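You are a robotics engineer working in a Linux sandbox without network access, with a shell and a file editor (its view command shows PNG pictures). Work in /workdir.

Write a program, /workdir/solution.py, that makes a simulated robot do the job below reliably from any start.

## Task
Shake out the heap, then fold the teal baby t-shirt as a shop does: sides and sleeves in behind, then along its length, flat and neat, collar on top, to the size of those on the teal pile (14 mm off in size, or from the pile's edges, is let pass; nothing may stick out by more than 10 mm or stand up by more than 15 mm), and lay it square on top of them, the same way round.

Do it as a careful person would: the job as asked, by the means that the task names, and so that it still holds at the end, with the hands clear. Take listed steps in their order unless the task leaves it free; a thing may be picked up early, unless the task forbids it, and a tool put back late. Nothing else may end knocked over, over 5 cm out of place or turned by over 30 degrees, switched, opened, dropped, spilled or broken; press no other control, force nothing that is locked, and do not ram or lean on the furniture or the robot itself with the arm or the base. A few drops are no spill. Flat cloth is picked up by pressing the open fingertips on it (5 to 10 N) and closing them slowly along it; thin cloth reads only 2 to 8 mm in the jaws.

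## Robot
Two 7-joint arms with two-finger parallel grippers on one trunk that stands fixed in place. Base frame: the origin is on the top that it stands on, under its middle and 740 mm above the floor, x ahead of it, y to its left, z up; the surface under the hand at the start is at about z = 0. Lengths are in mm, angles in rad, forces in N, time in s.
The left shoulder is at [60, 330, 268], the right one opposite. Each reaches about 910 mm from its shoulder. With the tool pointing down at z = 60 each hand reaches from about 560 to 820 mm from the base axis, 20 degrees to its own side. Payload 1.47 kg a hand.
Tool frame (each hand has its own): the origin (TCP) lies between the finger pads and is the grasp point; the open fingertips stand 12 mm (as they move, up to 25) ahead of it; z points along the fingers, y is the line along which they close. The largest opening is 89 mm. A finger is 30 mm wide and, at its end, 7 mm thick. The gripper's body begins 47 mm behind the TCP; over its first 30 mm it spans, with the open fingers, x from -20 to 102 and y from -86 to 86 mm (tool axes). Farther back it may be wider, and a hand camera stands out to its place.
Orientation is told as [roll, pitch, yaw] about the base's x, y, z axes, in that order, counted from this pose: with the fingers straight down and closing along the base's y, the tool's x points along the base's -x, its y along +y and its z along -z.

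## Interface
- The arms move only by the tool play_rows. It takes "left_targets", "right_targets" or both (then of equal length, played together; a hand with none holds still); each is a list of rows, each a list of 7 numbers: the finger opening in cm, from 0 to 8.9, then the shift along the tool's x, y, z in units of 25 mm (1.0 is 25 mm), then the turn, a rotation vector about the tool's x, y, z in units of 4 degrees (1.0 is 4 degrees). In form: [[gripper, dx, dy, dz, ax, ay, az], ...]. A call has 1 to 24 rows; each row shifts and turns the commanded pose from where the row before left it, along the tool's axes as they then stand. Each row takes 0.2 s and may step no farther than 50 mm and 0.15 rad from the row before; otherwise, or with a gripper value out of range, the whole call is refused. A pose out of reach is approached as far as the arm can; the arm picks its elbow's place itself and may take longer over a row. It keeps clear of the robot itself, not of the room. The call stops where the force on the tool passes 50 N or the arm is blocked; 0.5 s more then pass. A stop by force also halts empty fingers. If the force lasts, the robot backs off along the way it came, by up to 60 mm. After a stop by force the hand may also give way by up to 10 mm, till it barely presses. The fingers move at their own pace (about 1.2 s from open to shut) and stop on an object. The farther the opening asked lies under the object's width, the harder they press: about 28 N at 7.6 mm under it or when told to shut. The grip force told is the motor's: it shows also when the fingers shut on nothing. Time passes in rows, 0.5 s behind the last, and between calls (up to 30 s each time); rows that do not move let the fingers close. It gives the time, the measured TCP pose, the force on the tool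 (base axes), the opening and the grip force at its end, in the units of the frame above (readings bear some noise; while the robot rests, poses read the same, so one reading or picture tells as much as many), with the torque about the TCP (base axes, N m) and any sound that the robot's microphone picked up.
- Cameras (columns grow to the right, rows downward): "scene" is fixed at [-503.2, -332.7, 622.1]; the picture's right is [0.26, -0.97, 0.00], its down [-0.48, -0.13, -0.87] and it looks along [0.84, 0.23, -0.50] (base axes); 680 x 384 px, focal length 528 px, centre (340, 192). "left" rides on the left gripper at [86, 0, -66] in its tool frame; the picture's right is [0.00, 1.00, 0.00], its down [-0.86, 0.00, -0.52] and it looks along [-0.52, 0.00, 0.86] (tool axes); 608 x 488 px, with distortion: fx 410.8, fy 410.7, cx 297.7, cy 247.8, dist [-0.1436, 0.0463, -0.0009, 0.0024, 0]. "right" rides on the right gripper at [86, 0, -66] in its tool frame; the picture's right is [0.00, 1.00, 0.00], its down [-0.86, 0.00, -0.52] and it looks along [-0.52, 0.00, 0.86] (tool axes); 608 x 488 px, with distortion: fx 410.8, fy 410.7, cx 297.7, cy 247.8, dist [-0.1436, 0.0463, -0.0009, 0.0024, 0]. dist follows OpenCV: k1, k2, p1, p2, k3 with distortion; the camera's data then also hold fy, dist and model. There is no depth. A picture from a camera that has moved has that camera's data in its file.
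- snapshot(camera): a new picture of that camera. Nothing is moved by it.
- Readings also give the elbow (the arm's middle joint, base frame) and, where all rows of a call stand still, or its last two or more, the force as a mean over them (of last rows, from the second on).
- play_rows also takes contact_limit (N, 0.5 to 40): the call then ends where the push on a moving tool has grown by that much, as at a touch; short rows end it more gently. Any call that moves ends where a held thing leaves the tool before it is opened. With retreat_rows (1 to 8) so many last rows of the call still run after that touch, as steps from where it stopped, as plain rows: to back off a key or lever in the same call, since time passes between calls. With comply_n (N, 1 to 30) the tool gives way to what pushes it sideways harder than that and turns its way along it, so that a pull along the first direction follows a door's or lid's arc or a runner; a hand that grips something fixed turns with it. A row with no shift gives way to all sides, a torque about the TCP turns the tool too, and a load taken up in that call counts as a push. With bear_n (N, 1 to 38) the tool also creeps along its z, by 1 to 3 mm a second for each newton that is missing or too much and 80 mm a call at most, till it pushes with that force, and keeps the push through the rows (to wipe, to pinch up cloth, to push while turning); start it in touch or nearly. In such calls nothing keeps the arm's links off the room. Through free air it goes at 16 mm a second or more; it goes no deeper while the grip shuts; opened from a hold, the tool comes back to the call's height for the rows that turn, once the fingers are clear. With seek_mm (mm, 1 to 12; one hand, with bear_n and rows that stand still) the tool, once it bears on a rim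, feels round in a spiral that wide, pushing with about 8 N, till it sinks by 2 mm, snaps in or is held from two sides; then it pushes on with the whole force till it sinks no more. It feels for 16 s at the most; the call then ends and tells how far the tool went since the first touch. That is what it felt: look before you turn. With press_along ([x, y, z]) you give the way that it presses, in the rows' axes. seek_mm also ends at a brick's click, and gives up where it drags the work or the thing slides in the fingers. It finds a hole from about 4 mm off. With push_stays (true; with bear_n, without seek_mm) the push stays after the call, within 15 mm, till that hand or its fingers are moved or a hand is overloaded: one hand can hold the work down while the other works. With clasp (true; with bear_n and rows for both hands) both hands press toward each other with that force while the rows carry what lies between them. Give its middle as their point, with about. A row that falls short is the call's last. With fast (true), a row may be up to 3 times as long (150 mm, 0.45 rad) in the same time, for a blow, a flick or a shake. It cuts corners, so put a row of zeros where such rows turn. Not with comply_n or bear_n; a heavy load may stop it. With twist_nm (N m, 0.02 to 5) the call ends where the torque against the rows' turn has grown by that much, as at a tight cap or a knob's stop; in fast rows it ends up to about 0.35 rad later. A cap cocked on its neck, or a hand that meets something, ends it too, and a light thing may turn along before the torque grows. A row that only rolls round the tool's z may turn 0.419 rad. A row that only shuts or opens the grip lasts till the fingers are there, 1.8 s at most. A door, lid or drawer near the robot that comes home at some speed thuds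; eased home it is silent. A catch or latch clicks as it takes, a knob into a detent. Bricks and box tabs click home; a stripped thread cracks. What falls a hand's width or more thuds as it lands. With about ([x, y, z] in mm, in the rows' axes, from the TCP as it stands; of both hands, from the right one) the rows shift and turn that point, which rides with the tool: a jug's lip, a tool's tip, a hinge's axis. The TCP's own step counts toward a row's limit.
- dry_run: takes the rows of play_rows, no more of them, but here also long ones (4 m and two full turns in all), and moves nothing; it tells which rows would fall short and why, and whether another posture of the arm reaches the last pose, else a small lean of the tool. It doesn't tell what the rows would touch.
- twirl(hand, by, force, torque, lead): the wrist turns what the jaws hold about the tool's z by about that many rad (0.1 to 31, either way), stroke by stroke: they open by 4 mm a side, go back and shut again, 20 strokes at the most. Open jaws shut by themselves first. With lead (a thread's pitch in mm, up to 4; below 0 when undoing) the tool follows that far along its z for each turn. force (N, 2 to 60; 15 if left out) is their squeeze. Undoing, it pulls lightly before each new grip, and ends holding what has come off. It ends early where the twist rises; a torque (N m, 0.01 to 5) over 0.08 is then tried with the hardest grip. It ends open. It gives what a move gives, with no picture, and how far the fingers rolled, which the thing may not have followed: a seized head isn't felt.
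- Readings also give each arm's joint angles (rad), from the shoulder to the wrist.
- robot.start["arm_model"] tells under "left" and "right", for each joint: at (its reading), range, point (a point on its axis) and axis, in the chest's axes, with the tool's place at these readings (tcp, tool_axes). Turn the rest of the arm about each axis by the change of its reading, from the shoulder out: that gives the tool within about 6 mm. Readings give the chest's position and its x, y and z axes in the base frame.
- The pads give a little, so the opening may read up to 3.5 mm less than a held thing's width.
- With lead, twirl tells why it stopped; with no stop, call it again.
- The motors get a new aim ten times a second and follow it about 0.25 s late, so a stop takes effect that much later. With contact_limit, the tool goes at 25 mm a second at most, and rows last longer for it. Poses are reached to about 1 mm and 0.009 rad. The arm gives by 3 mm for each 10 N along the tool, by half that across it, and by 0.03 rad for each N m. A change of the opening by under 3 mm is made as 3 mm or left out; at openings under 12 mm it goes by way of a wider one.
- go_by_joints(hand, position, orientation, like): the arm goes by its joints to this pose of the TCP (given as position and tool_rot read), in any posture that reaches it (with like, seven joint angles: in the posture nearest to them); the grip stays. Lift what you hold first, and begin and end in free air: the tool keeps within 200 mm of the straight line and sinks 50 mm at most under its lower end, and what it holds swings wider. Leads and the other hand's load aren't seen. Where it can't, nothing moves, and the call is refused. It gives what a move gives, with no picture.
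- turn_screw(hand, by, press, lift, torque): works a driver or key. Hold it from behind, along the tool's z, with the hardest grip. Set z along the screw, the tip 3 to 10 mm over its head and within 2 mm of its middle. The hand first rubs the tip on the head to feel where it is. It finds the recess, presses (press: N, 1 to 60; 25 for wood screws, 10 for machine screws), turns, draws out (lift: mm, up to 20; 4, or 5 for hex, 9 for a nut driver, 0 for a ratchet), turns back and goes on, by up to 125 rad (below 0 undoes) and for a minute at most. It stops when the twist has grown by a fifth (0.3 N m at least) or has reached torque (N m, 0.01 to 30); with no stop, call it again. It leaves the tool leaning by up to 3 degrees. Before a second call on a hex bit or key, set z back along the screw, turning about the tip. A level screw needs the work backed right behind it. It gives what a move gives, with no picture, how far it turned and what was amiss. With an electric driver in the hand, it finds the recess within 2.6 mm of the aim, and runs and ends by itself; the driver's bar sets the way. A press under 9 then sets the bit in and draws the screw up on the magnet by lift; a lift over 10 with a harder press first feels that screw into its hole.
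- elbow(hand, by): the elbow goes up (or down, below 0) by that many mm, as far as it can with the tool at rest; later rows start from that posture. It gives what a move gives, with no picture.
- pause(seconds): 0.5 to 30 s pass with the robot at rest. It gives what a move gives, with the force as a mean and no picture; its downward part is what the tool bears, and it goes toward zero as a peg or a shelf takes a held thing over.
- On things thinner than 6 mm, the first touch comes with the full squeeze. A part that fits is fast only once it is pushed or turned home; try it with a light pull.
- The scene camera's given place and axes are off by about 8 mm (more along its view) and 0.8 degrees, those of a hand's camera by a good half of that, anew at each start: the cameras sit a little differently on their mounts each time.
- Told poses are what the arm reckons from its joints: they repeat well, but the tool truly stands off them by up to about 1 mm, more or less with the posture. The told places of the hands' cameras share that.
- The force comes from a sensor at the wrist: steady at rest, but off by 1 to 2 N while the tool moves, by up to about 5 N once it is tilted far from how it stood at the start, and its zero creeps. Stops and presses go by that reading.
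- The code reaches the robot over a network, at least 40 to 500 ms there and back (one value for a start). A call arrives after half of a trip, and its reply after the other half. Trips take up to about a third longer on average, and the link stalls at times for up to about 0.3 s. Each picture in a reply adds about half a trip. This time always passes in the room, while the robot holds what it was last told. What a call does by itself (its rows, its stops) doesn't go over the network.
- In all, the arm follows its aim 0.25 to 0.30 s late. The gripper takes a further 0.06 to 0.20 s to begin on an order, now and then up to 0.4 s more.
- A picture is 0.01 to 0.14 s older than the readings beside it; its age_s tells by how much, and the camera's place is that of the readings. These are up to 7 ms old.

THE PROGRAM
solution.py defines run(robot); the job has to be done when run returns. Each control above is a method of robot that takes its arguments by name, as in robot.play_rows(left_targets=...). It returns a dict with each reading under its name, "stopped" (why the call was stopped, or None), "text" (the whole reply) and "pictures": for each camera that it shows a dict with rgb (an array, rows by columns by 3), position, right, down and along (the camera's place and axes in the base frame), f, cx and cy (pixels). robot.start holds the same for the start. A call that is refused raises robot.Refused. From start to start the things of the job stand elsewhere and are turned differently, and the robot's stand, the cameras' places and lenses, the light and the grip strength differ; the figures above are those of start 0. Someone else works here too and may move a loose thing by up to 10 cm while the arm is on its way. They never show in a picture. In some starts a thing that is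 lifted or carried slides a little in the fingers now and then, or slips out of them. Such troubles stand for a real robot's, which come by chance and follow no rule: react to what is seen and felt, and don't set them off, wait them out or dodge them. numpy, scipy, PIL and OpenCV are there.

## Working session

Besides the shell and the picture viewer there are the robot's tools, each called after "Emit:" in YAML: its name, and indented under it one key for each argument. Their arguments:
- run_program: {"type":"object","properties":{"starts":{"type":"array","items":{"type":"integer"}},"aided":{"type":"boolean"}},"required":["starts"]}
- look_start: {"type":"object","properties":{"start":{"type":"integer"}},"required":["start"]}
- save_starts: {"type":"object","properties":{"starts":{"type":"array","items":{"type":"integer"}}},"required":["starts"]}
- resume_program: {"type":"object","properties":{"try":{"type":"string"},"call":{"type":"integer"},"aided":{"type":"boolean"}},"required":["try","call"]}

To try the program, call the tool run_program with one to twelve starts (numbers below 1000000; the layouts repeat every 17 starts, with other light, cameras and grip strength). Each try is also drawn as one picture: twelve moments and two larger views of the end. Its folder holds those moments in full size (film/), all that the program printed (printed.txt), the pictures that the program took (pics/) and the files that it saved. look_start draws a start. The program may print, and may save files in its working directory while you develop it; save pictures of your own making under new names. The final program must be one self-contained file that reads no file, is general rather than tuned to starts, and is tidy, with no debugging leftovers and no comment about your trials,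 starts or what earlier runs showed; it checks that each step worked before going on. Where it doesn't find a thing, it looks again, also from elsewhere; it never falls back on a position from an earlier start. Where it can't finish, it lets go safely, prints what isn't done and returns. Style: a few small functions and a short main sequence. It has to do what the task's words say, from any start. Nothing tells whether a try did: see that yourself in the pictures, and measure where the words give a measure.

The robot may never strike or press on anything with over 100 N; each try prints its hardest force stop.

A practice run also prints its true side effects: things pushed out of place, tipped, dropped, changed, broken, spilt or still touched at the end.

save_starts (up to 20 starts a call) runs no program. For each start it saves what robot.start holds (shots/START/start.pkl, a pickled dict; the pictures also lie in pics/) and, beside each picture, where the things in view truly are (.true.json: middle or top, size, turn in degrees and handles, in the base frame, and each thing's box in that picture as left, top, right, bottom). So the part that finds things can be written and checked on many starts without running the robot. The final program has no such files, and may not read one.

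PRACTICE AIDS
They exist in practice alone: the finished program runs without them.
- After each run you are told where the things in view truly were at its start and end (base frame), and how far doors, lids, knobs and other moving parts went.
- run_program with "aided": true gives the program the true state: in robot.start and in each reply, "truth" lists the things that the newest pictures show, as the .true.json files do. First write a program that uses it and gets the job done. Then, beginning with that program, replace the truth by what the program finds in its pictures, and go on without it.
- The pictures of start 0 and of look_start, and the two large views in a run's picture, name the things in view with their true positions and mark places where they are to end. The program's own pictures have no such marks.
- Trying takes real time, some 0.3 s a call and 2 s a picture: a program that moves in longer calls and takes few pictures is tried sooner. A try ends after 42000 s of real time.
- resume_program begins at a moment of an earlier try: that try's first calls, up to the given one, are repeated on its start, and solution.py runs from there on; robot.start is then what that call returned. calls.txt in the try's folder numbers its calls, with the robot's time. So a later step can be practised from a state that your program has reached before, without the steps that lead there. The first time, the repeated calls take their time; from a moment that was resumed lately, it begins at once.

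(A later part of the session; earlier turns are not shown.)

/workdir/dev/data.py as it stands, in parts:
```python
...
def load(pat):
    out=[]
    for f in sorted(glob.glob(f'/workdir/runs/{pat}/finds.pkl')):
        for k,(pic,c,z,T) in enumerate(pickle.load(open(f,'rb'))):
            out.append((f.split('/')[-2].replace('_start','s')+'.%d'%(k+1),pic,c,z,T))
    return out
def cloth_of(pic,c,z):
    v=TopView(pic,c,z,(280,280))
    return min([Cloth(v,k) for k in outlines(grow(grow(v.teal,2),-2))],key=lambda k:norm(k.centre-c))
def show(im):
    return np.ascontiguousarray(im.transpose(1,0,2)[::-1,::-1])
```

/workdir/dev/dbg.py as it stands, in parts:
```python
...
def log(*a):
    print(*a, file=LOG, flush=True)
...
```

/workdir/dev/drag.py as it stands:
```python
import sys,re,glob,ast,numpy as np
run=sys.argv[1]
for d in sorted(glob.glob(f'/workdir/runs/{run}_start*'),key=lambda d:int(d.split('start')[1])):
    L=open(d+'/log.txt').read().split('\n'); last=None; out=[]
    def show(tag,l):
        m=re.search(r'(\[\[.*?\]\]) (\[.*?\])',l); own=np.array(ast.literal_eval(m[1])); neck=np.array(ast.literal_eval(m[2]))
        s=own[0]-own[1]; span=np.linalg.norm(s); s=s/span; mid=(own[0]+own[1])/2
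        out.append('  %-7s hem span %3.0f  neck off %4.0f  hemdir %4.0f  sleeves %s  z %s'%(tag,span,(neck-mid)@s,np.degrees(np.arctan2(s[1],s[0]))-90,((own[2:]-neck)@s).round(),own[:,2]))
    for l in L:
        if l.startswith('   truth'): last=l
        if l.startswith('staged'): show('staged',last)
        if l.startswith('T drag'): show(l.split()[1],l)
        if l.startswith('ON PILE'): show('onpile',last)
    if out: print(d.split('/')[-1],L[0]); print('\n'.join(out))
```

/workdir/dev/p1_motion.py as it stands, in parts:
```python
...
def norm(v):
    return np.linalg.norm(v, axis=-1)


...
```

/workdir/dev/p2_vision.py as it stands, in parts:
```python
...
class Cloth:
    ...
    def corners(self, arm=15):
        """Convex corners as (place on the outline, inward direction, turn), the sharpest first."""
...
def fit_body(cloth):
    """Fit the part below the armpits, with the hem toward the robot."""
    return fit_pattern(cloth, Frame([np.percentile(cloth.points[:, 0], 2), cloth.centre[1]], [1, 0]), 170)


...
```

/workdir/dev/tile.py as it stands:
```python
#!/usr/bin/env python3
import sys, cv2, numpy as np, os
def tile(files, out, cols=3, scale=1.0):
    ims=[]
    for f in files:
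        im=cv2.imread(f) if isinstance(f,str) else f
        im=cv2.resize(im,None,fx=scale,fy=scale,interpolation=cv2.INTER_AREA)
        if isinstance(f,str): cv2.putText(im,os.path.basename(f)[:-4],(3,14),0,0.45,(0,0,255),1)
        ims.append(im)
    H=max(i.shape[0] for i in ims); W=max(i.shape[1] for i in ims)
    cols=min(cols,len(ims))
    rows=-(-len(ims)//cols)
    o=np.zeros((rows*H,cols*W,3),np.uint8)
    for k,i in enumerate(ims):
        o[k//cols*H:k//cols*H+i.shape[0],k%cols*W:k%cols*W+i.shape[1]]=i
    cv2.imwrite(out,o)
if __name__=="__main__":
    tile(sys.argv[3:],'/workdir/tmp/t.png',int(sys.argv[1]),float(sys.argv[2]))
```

View /workdir/tmp/t.png

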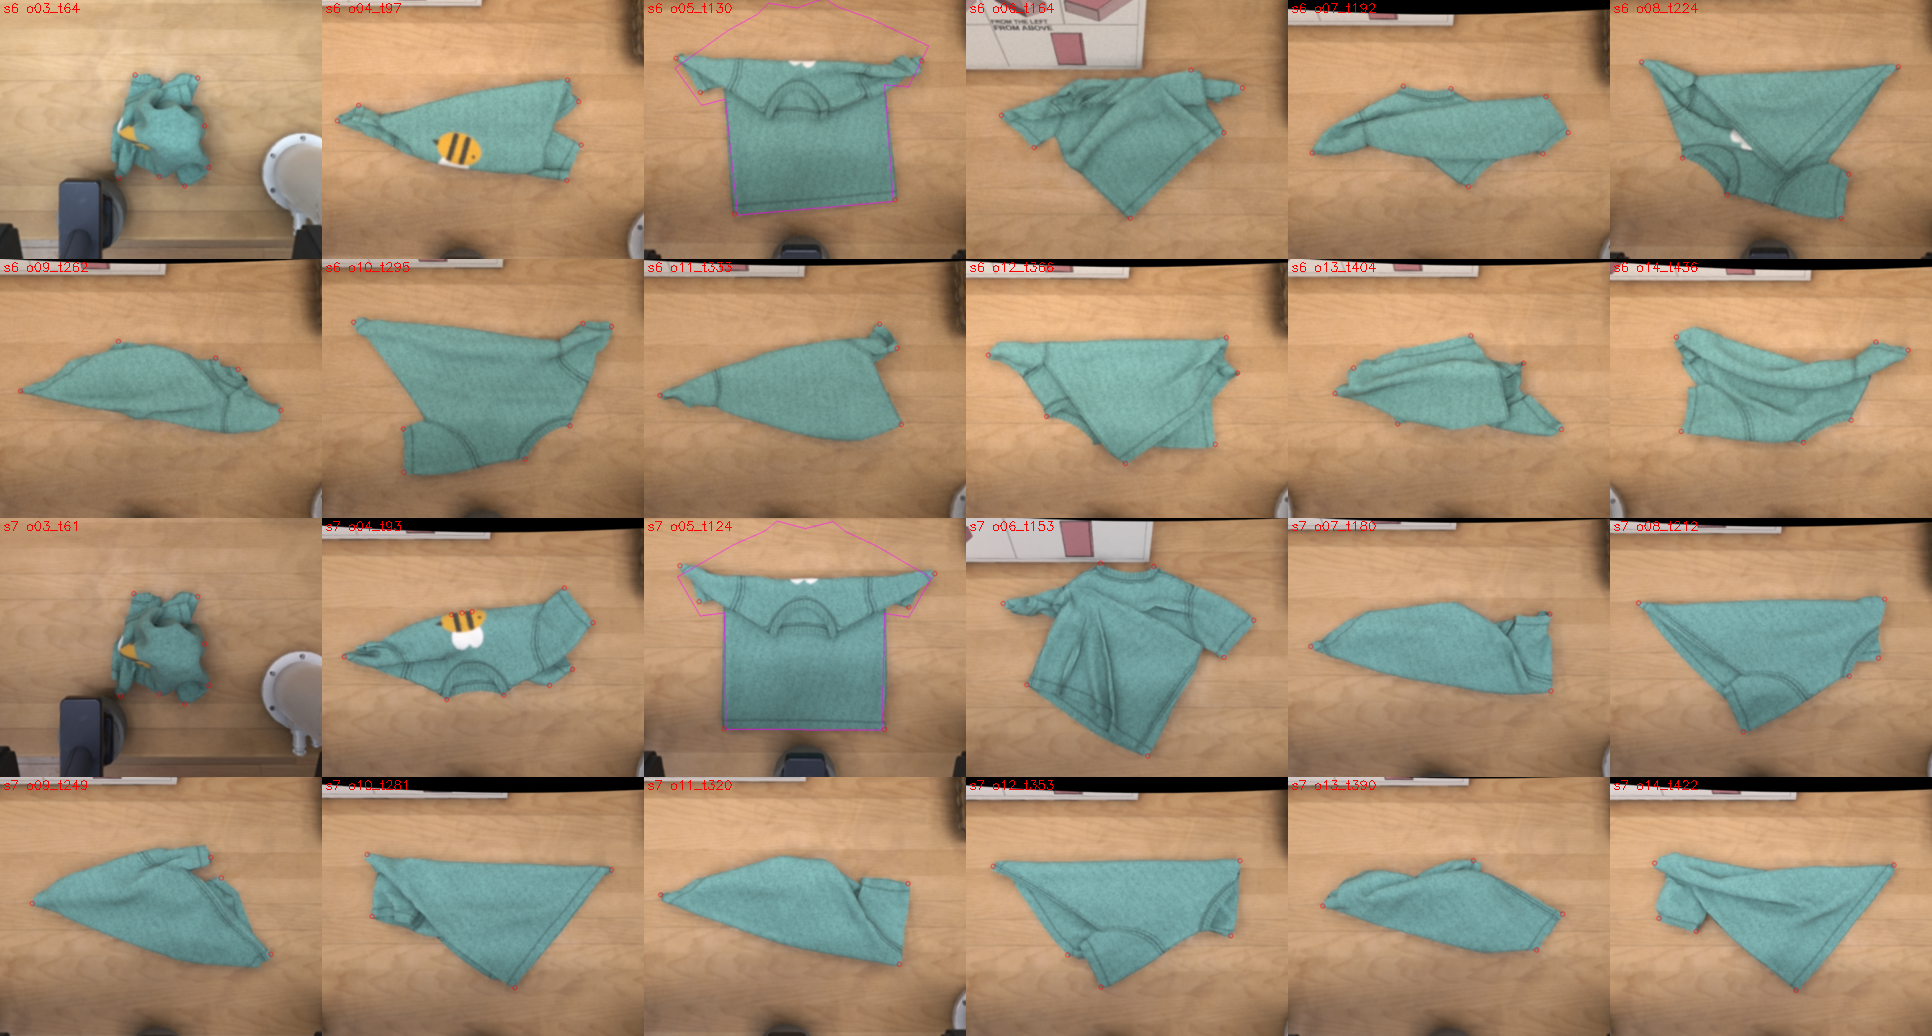

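```bash
cd /workdir
cat dev/data.py; ls runs/*/finds.pkl | sed 's/_start.*//' | uniq -c; sed -n 1,30p dev/t_cuff.py
```

```text
import pickle,sys,time,glob,os
exec(''.join(open(f).read() for f in sorted(glob.glob('/workdir/dev/p[1-8]_*.py'))))
sys.path.insert(0,'/workdir/dev')
from tile import tile
np.set_printoptions(precision=2,suppress=True,linewidth=200)
def load(pat):
    out=[]
    for f in sorted(glob.glob(f'/workdir/runs/{pat}/finds.pkl')):
        for k,(pic,c,z,T) in enumerate(pickle.load(open(f,'rb'))):
            out.append((f.split('/')[-2].replace('_start','s')+'.%d'%(k+1),pic,c,z,T))
    return out
def cloth_of(pic,c,z):
    v=TopView(pic,c,z,(280,280))
    return min([Cloth(v,k) for k in outlines(grow(grow(v.teal,2),-2))],key=lambda k:norm(k.centre-c))
def show(im):
    return np.ascontiguousarray(im.transpose(1,0,2)[::-1,::-1])
      6 runs/018
      6 runs/019
     12 runs/021
     12 runs/022
      1 runs/023
      1 runs/024
      1 runs/025
     12 runs/026
     12 runs/028
     12 runs/029
     12 runs/030
     12 runs/031
     12 runs/032
     12 runs/033
     12 runs/034
exec(open('/workdir/dev/data.py').read())
D=load(sys.argv[1])
ims=[]
for name,pic,c,z,T in D:
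    if z>10: continue
    cl=cloth_of(pic,c,z)
    im=cl.view.rgb[...,::-1].copy()
    for p in cl.outline[cl.stitched]: cv2.circle(im,tuple(int(v) for v in p-cl.view.origin),1,(0,255,255),-1)
    for sh,e in cl.stitched_edges(45,90,9):
        if sh>.4: cv2.polylines(im,[(e-cl.view.origin).astype(np.int32)],False,(255,0,255) if sh>.6 else (255,0,0),5)
    e=cl.hem()
    if e is not None: cv2.polylines(im,[(e-cl.view.origin).astype(np.int32)],False,(0,0,0),3)
    for k,p in enumerate(np.array(T['own_corners'])[:,:2] if T else []): cv2.circle(im,tuple(int(v) for v in p-cl.view.origin),8,(0,0,255) if k<2 else (255,255,255),2)
    im=show(im)[90:-90,50:-50].copy(); cv2.putText(im,name,(3,24),0,1,(0,0,255),2); ims.append(im)
tile(ims[:40],'/workdir/tmp/t.png',8,0.42)
```

```bash
cd /workdir; cat > dev/t_odd.py <<'E'
exec(open('/workdir/dev/data.py').read())
import re
out=[]
for run in '018 019 021 022 026 028 029 030 031 032 033 034'.split():
    for name,pic,c,z,T in load(run+'_start*'):
        if z!=2 or not T or 'own_corners' not in T: continue
        try: cl=cloth_of(pic,c,z)
        except Exception as e: continue
        if cl.area<28000: continue
        b,mis=fit_body(cl)
        out.append((name,pic,c,z,T,mis,cl.area))
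pickle.dump(out,open('/workdir/tmp/odd.pkl','wb'))
print(len(out),sum(o[5]>12 for o in out))
E
time python3 dev/t_odd.py 2>&1 | tail -3
```

```text
639 414
real	1m6.499s
user	0m58.566s
sys	0m7.978s
```

```bash
cd /workdir; cat > dev/t_odd2.py <<'E'
exec(open('/workdir/dev/data.py').read())
D=pickle.load(open('/workdir/tmp/odd.pkl','rb'))
lo,hi,first=int(sys.argv[1]),int(sys.argv[2]),int(sys.argv[3])
D=[d for d in D if d[5]>12 and lo<d[6]<hi and d[0][:3]>=sys.argv[4]]
ims=[]
for name,pic,c,z,T,mis,area in D:
    cl=cloth_of(pic,c,z)
    if cl.corners() and norm(cl.outline-cl.outline[:,None]).max()<300: continue
    own=np.array(T['own_corners'])[:,:2]
    if norm(own[0]-own[1])<215 and norm(own[2]-own[3])<260 and area>50000 and run_ok(name) if False else False: continue
    im=cl.view.rgb[...,::-1].copy()
    for p in cl.outline[cl.stitched]: cv2.circle(im,tuple(int(v) for v in p-cl.view.origin),1,(0,255,255),-1)
    for k,p in enumerate(own): cv2.circle(im,tuple(int(v) for v in p-cl.view.origin),8,(0,0,255) if k<2 else (255,255,255),2)
    cv2.circle(im,tuple(int(v) for v in np.array(T['neck'][:2])-cl.view.origin),8,(255,0,0),2)
    im=show(im)[110:-110,45:-45].copy(); cv2.putText(im,name+' %d'%(area//1000),(3,24),0,0.9,(0,0,255),2); ims.append(im)
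print(len(ims))
tile(ims[first:first+48],'/workdir/tmp/t.png',8,0.52)
E
python3 dev/t_odd2.py 50000 80000 0 018
```

```text
90
```

View /workdir/tmp/t.png

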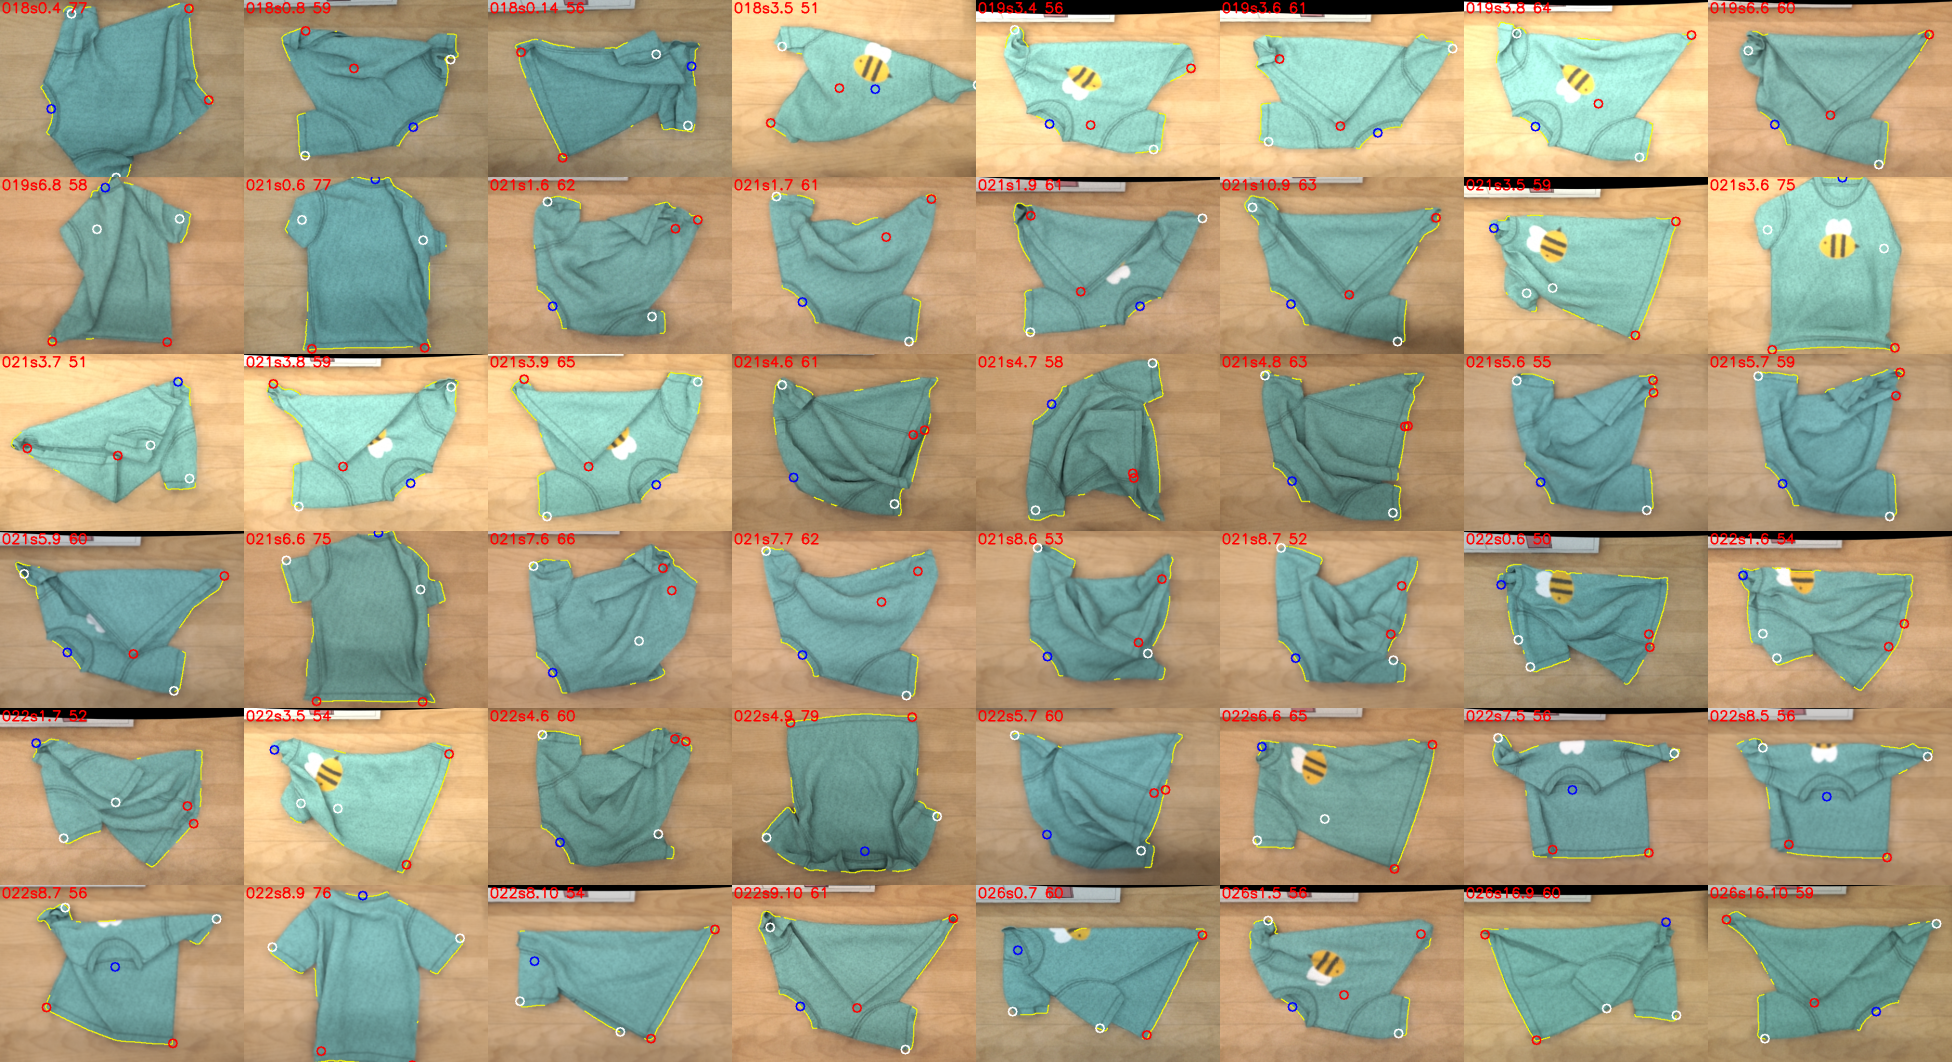

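```bash
cd /workdir; cat > dev/t_odd3.py <<'E'
exec(open('/workdir/dev/data.py').read())
D=pickle.load(open('/workdir/tmp/odd.pkl','rb'))
first=int(sys.argv[1])
D=[d for d in D if d[5]>12 and d[6]<56000 and d[0][:3]>='028']
ims=[]
for name,pic,c,z,T,mis,area in D:
    cl=cloth_of(pic,c,z)
    k=int(name.split('.')[1]); 
    ext=np.ptp(cl.outline,axis=0)
    if ext[1]<310 or ext[0]>215: continue
    if (k<=4 and name[:3]>='031') or (k<=3 and name[:3]<'031'): continue
    own=np.array(T['own_corners'])[:,:2]
    im=cl.view.rgb[...,::-1].copy()
    for p in cl.outline[cl.stitched]: cv2.circle(im,tuple(int(v) for v in p-cl.view.origin),1,(0,255,255),-1)
    for k,p in enumerate(own): cv2.circle(im,tuple(int(v) for v in p-cl.view.origin),8,(0,0,255) if k<2 else (255,255,255),2)
    cv2.circle(im,tuple(int(v) for v in np.array(T['neck'][:2])-cl.view.origin),8,(255,0,0),2)
    im=show(im)[160:-160,25:-35].copy(); cv2.putText(im,name+' %d'%(area//1000),(3,24),0,0.9,(0,0,255),2); ims.append(im)
print(len(ims))
tile(ims[first:first+54],'/workdir/tmp/t.png',6,0.62)
E
python3 dev/t_odd3.py 0
```

```text
56
```

View /workdir/tmp/t.png

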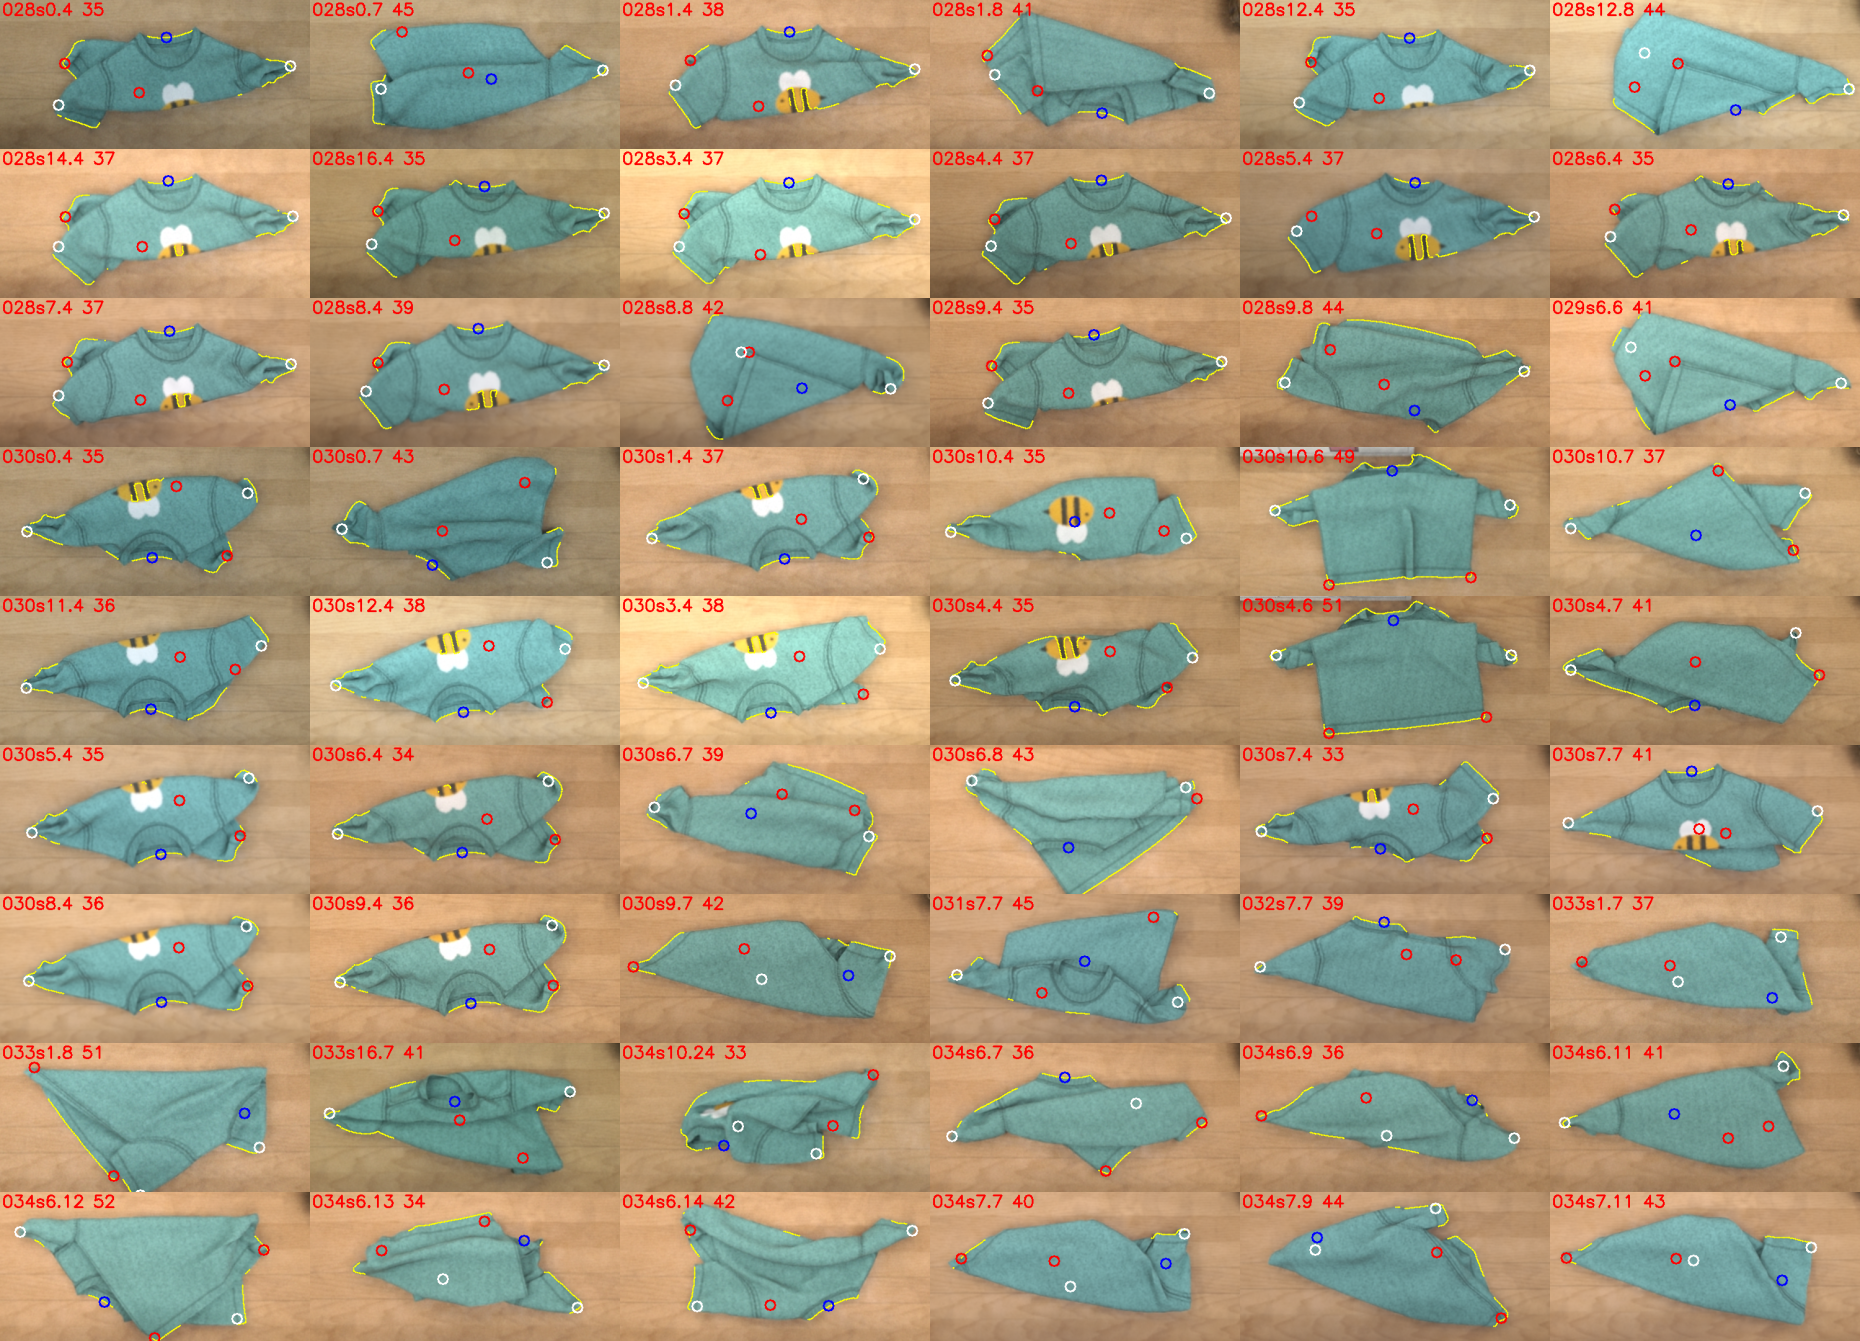

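```bash
cd /workdir; for r in 031 032 033 034; do for d in $(ls -d runs/${r}_start* | sort -V); do echo -n "${d#runs/}: "; grep -E "^(WAY|FLAT|  SETBACK|staged|ON PILE)" $d/log.txt | cut -c1-22 | sed 's/WAY //; s/  SETBACK/!/; s/ON PILE.*/pile/; s/staged.*/staged/' | uniq | tr '\n' '|'; echo; done; done; grep -n "def fold_in_half" -B3 -A28 dev/old/v9/p5_fold.py | head -70
```

```text
031_start0: tip|tips|collar|FLAT|
031_start1: tip|tips|collar|! there is no |hem|FLAT|staged|pile|
031_start3: tip|tips|collar|FLAT|staged|pile|
031_start4: tip|tips|collar|FLAT|staged|pile|
031_start5: tip|tips|collar|hem|FLAT|staged|pile|
031_start6: tip|tips|collar|FLAT|staged|pile|
031_start7: tip|tips|collar|tip|tips|
031_start8: ! the right ha|
031_start9: tip|tips|collar|hem|FLAT|staged|pile|
031_start10: tip|tips|collar|FLAT|staged|pile|
031_start11: tip|tips|collar|FLAT|staged|pile|
031_start12: tip|tips|collar|! there is no |hem|FLAT|
032_start0: tip|tips|collar|hem|FLAT|staged|pile|
032_start1: tip|tips|collar|FLAT|staged|pile|
032_start3: tip|tips|collar|hem|FLAT|staged|pile|
032_start4: tip|tips|collar|FLAT|staged|pile|
032_start5: tip|tips|collar|hem|FLAT|
032_start6: tip|tips|collar|hem|FLAT|staged|pile|
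032_start7: tip|tips|collar|tip|tips|collar|
032_start8: tip|tips|collar|FLAT|staged|pile|
032_start9: tip|tips|collar|hem|FLAT|staged|pile|
032_start10: tip|tips|collar|hem|FLAT|staged|pile|
032_start11: tip|tips|collar|hem|FLAT|staged|pile|
032_start12: tip|tips|collar|FLAT|staged|pile|
033_start0: tip|tips|collar|! there is no |hem|FLAT|
033_start1: tip|tips|collar|tip|tips|
033_start3: tip|tips|collar|FLAT|! the right ha|
033_start4: tip|tips|collar|FLAT|! the left han|
033_start5: tip|tips|collar|FLAT|! the right ha|
033_start6: tip|tips|collar|FLAT|staged|pile|! the right ha|
033_start7: tip|tips|collar|FLAT|! the left han|
033_start8: tip|tips|collar|! there is no |hem|FLAT|
033_start9: tip|tips|collar|FLAT|! the right ha|
033_start10: tip|tips|collar|! there is no |hem|FLAT|
033_start12: tip|tips|collar|FLAT|! the right ha|
033_start16: tip|tips|collar|tip|tips|collar|
034_start0: tip|tips|collar|FLAT|! the left han|
034_start1: tip|tips|collar|hem|FLAT|staged|
034_start3: tip|tips|collar|FLAT|staged|pile|
034_start4: tip|tips|collar|FLAT|
034_start5: tip|tips|collar|hem|FLAT|staged|pile|
034_start6: tip|tips|collar|tip|tips|tip|tips|tip|tips|tip|tips|tip|
034_start7: tip|tips|collar|tip|tips|tip|tips|tip|tips|tip|tips|tip|
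034_start8: tip|tips|collar|FLAT|staged|pile|
034_start9: tip|tips|collar|FLAT|staged|pile|
034_start10: tip|tips|collar|! there is no |hem|FLAT|staged|pile|
034_start12: tip|tips|collar|! there is no |hem|FLAT|staged|pile|
034_start16: tip|tips|collar|FLAT|! the left han|
83-    return cell.assign([track + [pose(frame.place([along, side]), z, track[0][3]) for along, z in way] for side, track in grips.items()], need=need)
84-
85-
86:def fold_in_half(cell, frame, size):
87-    plan = half_fold_plan(cell, frame, size[0], 1)
88-    if not plan:
89-        grasp = Frame(frame.place([90, 0]), frame.along)
90-        slide(cell, grasp, Frame(grasp.origin - (frame.origin[0] - cell.spot[0] + 186) * frame.along, frame.along), 36)
91-        frame, size = find_strip(cell, frame.along)
92-        plan = half_fold_plan(cell, frame, size[0], -8)
93-    if not plan:
94-        raise Setback("there is no room to fold the shirt in half")
95-    fold_over(cell, plan, -frame.along, 3.0)
96-    cell.shirt_at = frame.place([size[0] / 2 - 30, 0])
97-    return find_packet(cell)
```

```bash
cd /workdir; cat > dev/t_flop.py <<'E'
import sys,glob,os,re,cv2,numpy as np
sys.path.insert(0,'/workdir/dev'); from tile import tile
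ims=[]
for run in ('031','032','034'):
  for d in sorted(glob.glob(f'/workdir/runs/{run}_start*'),key=lambda d:int(d.split('start')[1])):
    L=open(d+'/log.txt').read().split('\n'); last=None; got={}
    for l in L:
        if l.startswith('find'): last=int(l.split()[1])
        for t in ('FLAT','strip','staged'):
            if l.startswith(t): got[t]=last
    if len(got)<3 or 'WAY hem' not in L: continue
    row=[]
    for t,(a,b) in (('FLAT',(200,215)),('strip',(200,110)),('staged',(200,110))):
        im=cv2.imread(glob.glob(d+'/o%02d_*.png'%got[t])[0])[260-a:260+a-90,260-b:260+b]
        if t=='staged': im=cv2.imread(glob.glob(d+'/o%02d_*.png'%got[t])[0])[105:415,260-b:260+b]
        row.append(im)
    im=np.hstack(row); cv2.putText(im,d[-12:],(3,20),0,0.7,(0,0,255),2); ims.append(im)
tile(ims,'/workdir/tmp/t.png',3,0.75)
E
python3 dev/t_flop.py
```

```text
(no output)
```

View /workdir/tmp/t.png

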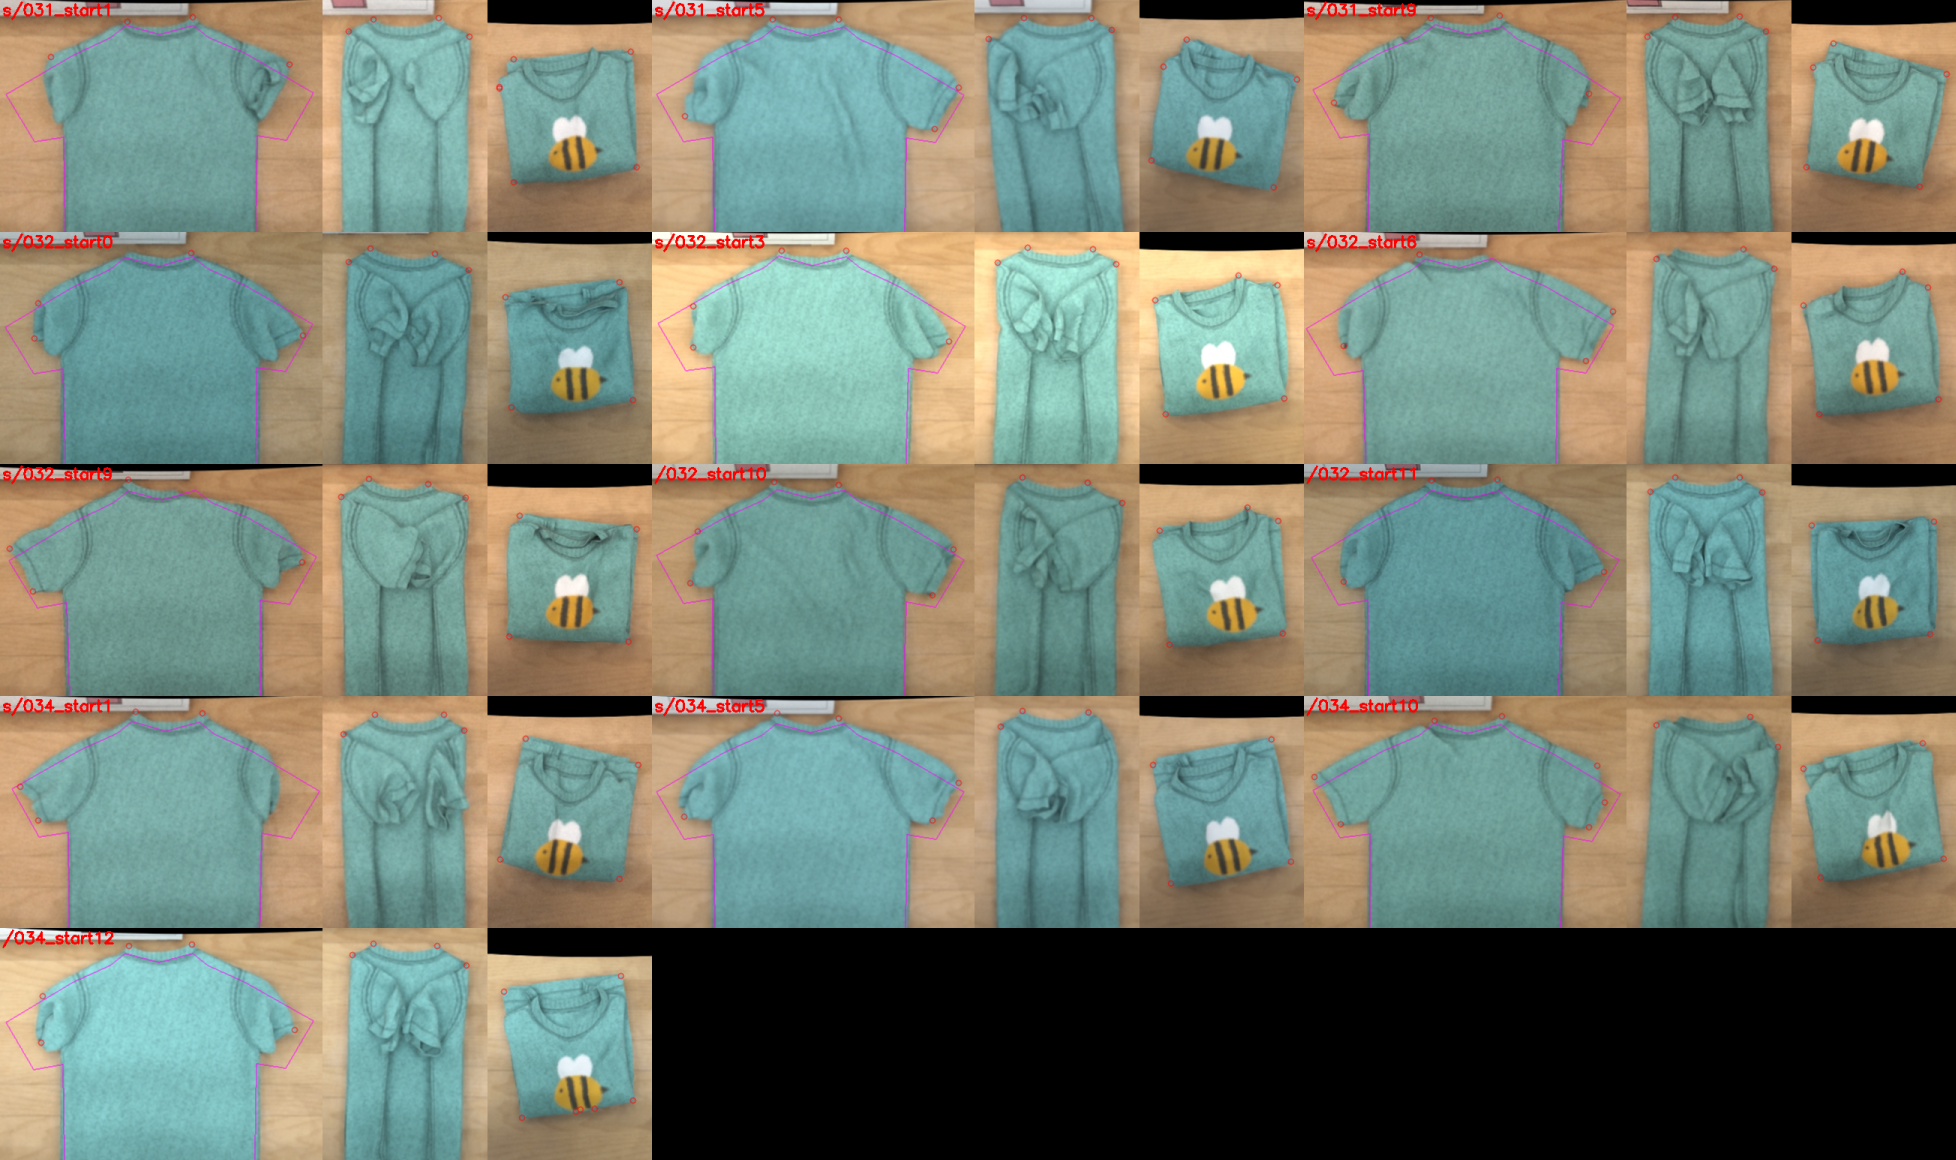

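```bash
cd /workdir
tail -3 runs/034_start1/log.txt | cut -c1-200; cat tmp/chk.py | head -40; grep -h "def hem" -B14 -A14 dev/old/*/p2_vision.py | head -60; ls dev/old
```

```text
packet [238. -23.] -10 [179. 162.]
staged [ 1. -1.] collar 0.79 bee 152.0
  assign least -9 None
import runpy,pickle,numpy as np,os,glob,json
os.chdir('/workdir/tmp/mock')
G=runpy.run_path('/workdir/solution.py')
g=G['run'].__globals__; globals().update(G)
V.update(cruise=102,end_lean=35,forward=20)
for s in [0,1,3,4,5,6,7,8,9,10,11,12,14,15,16]:
    d=pickle.load(open(f'/workdir/runs/032_start{s if s<13 else 0}/cell.pkl','rb'))
    class R: start=pickle.load(open(f'/workdir/shots/{s}/start.pkl','rb'))
    t=[x for f in glob.glob(f'/workdir/shots/{s}/pics/*.true.json') for x in json.load(open(f))['things'] if x['name'].startswith('folded') and x['centre'][2]>20][0]
    c=Cell(R); c.room=d['room'].astype(float); c.spot=d['spot']; c.pile_at=np.array(t['centre'][:2])
    pile=Frame(t['centre'][:2],direction(t['yaw']+90))
    drag_plan(c,Frame(c.spot-[15,20],[1,0]),166,pile,40)
    h,tr=next(iter(c.best.items()))
    out=[s,h,round(c.least),tr[0,3].round(),[round(reach_margin(h,p)) for p in tr][4:],min(round(c.clearance(p)) for p in tr)]
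    one_hand_plan(c,grip(pile.origin, heading(pile.along), 44, 8 * pile.side, 44)); out+=['off',round(c.least)]
    for v in [dict(apart=52, bite=34, splay=5), dict(apart=58, bite=40, splay=2), dict(apart=64, bite=46, splay=0)]:
        V.update(v); half_fold_plan(c,Frame([62,0],[1,0]),347,-8); out.append(round(c.least))
    print(*out)
m4.py
p1_motion.py
p2_vision.py
p3_cell.py
p4_unfold.py
p5_fold.py
p6_stack.py
v8
v9
```

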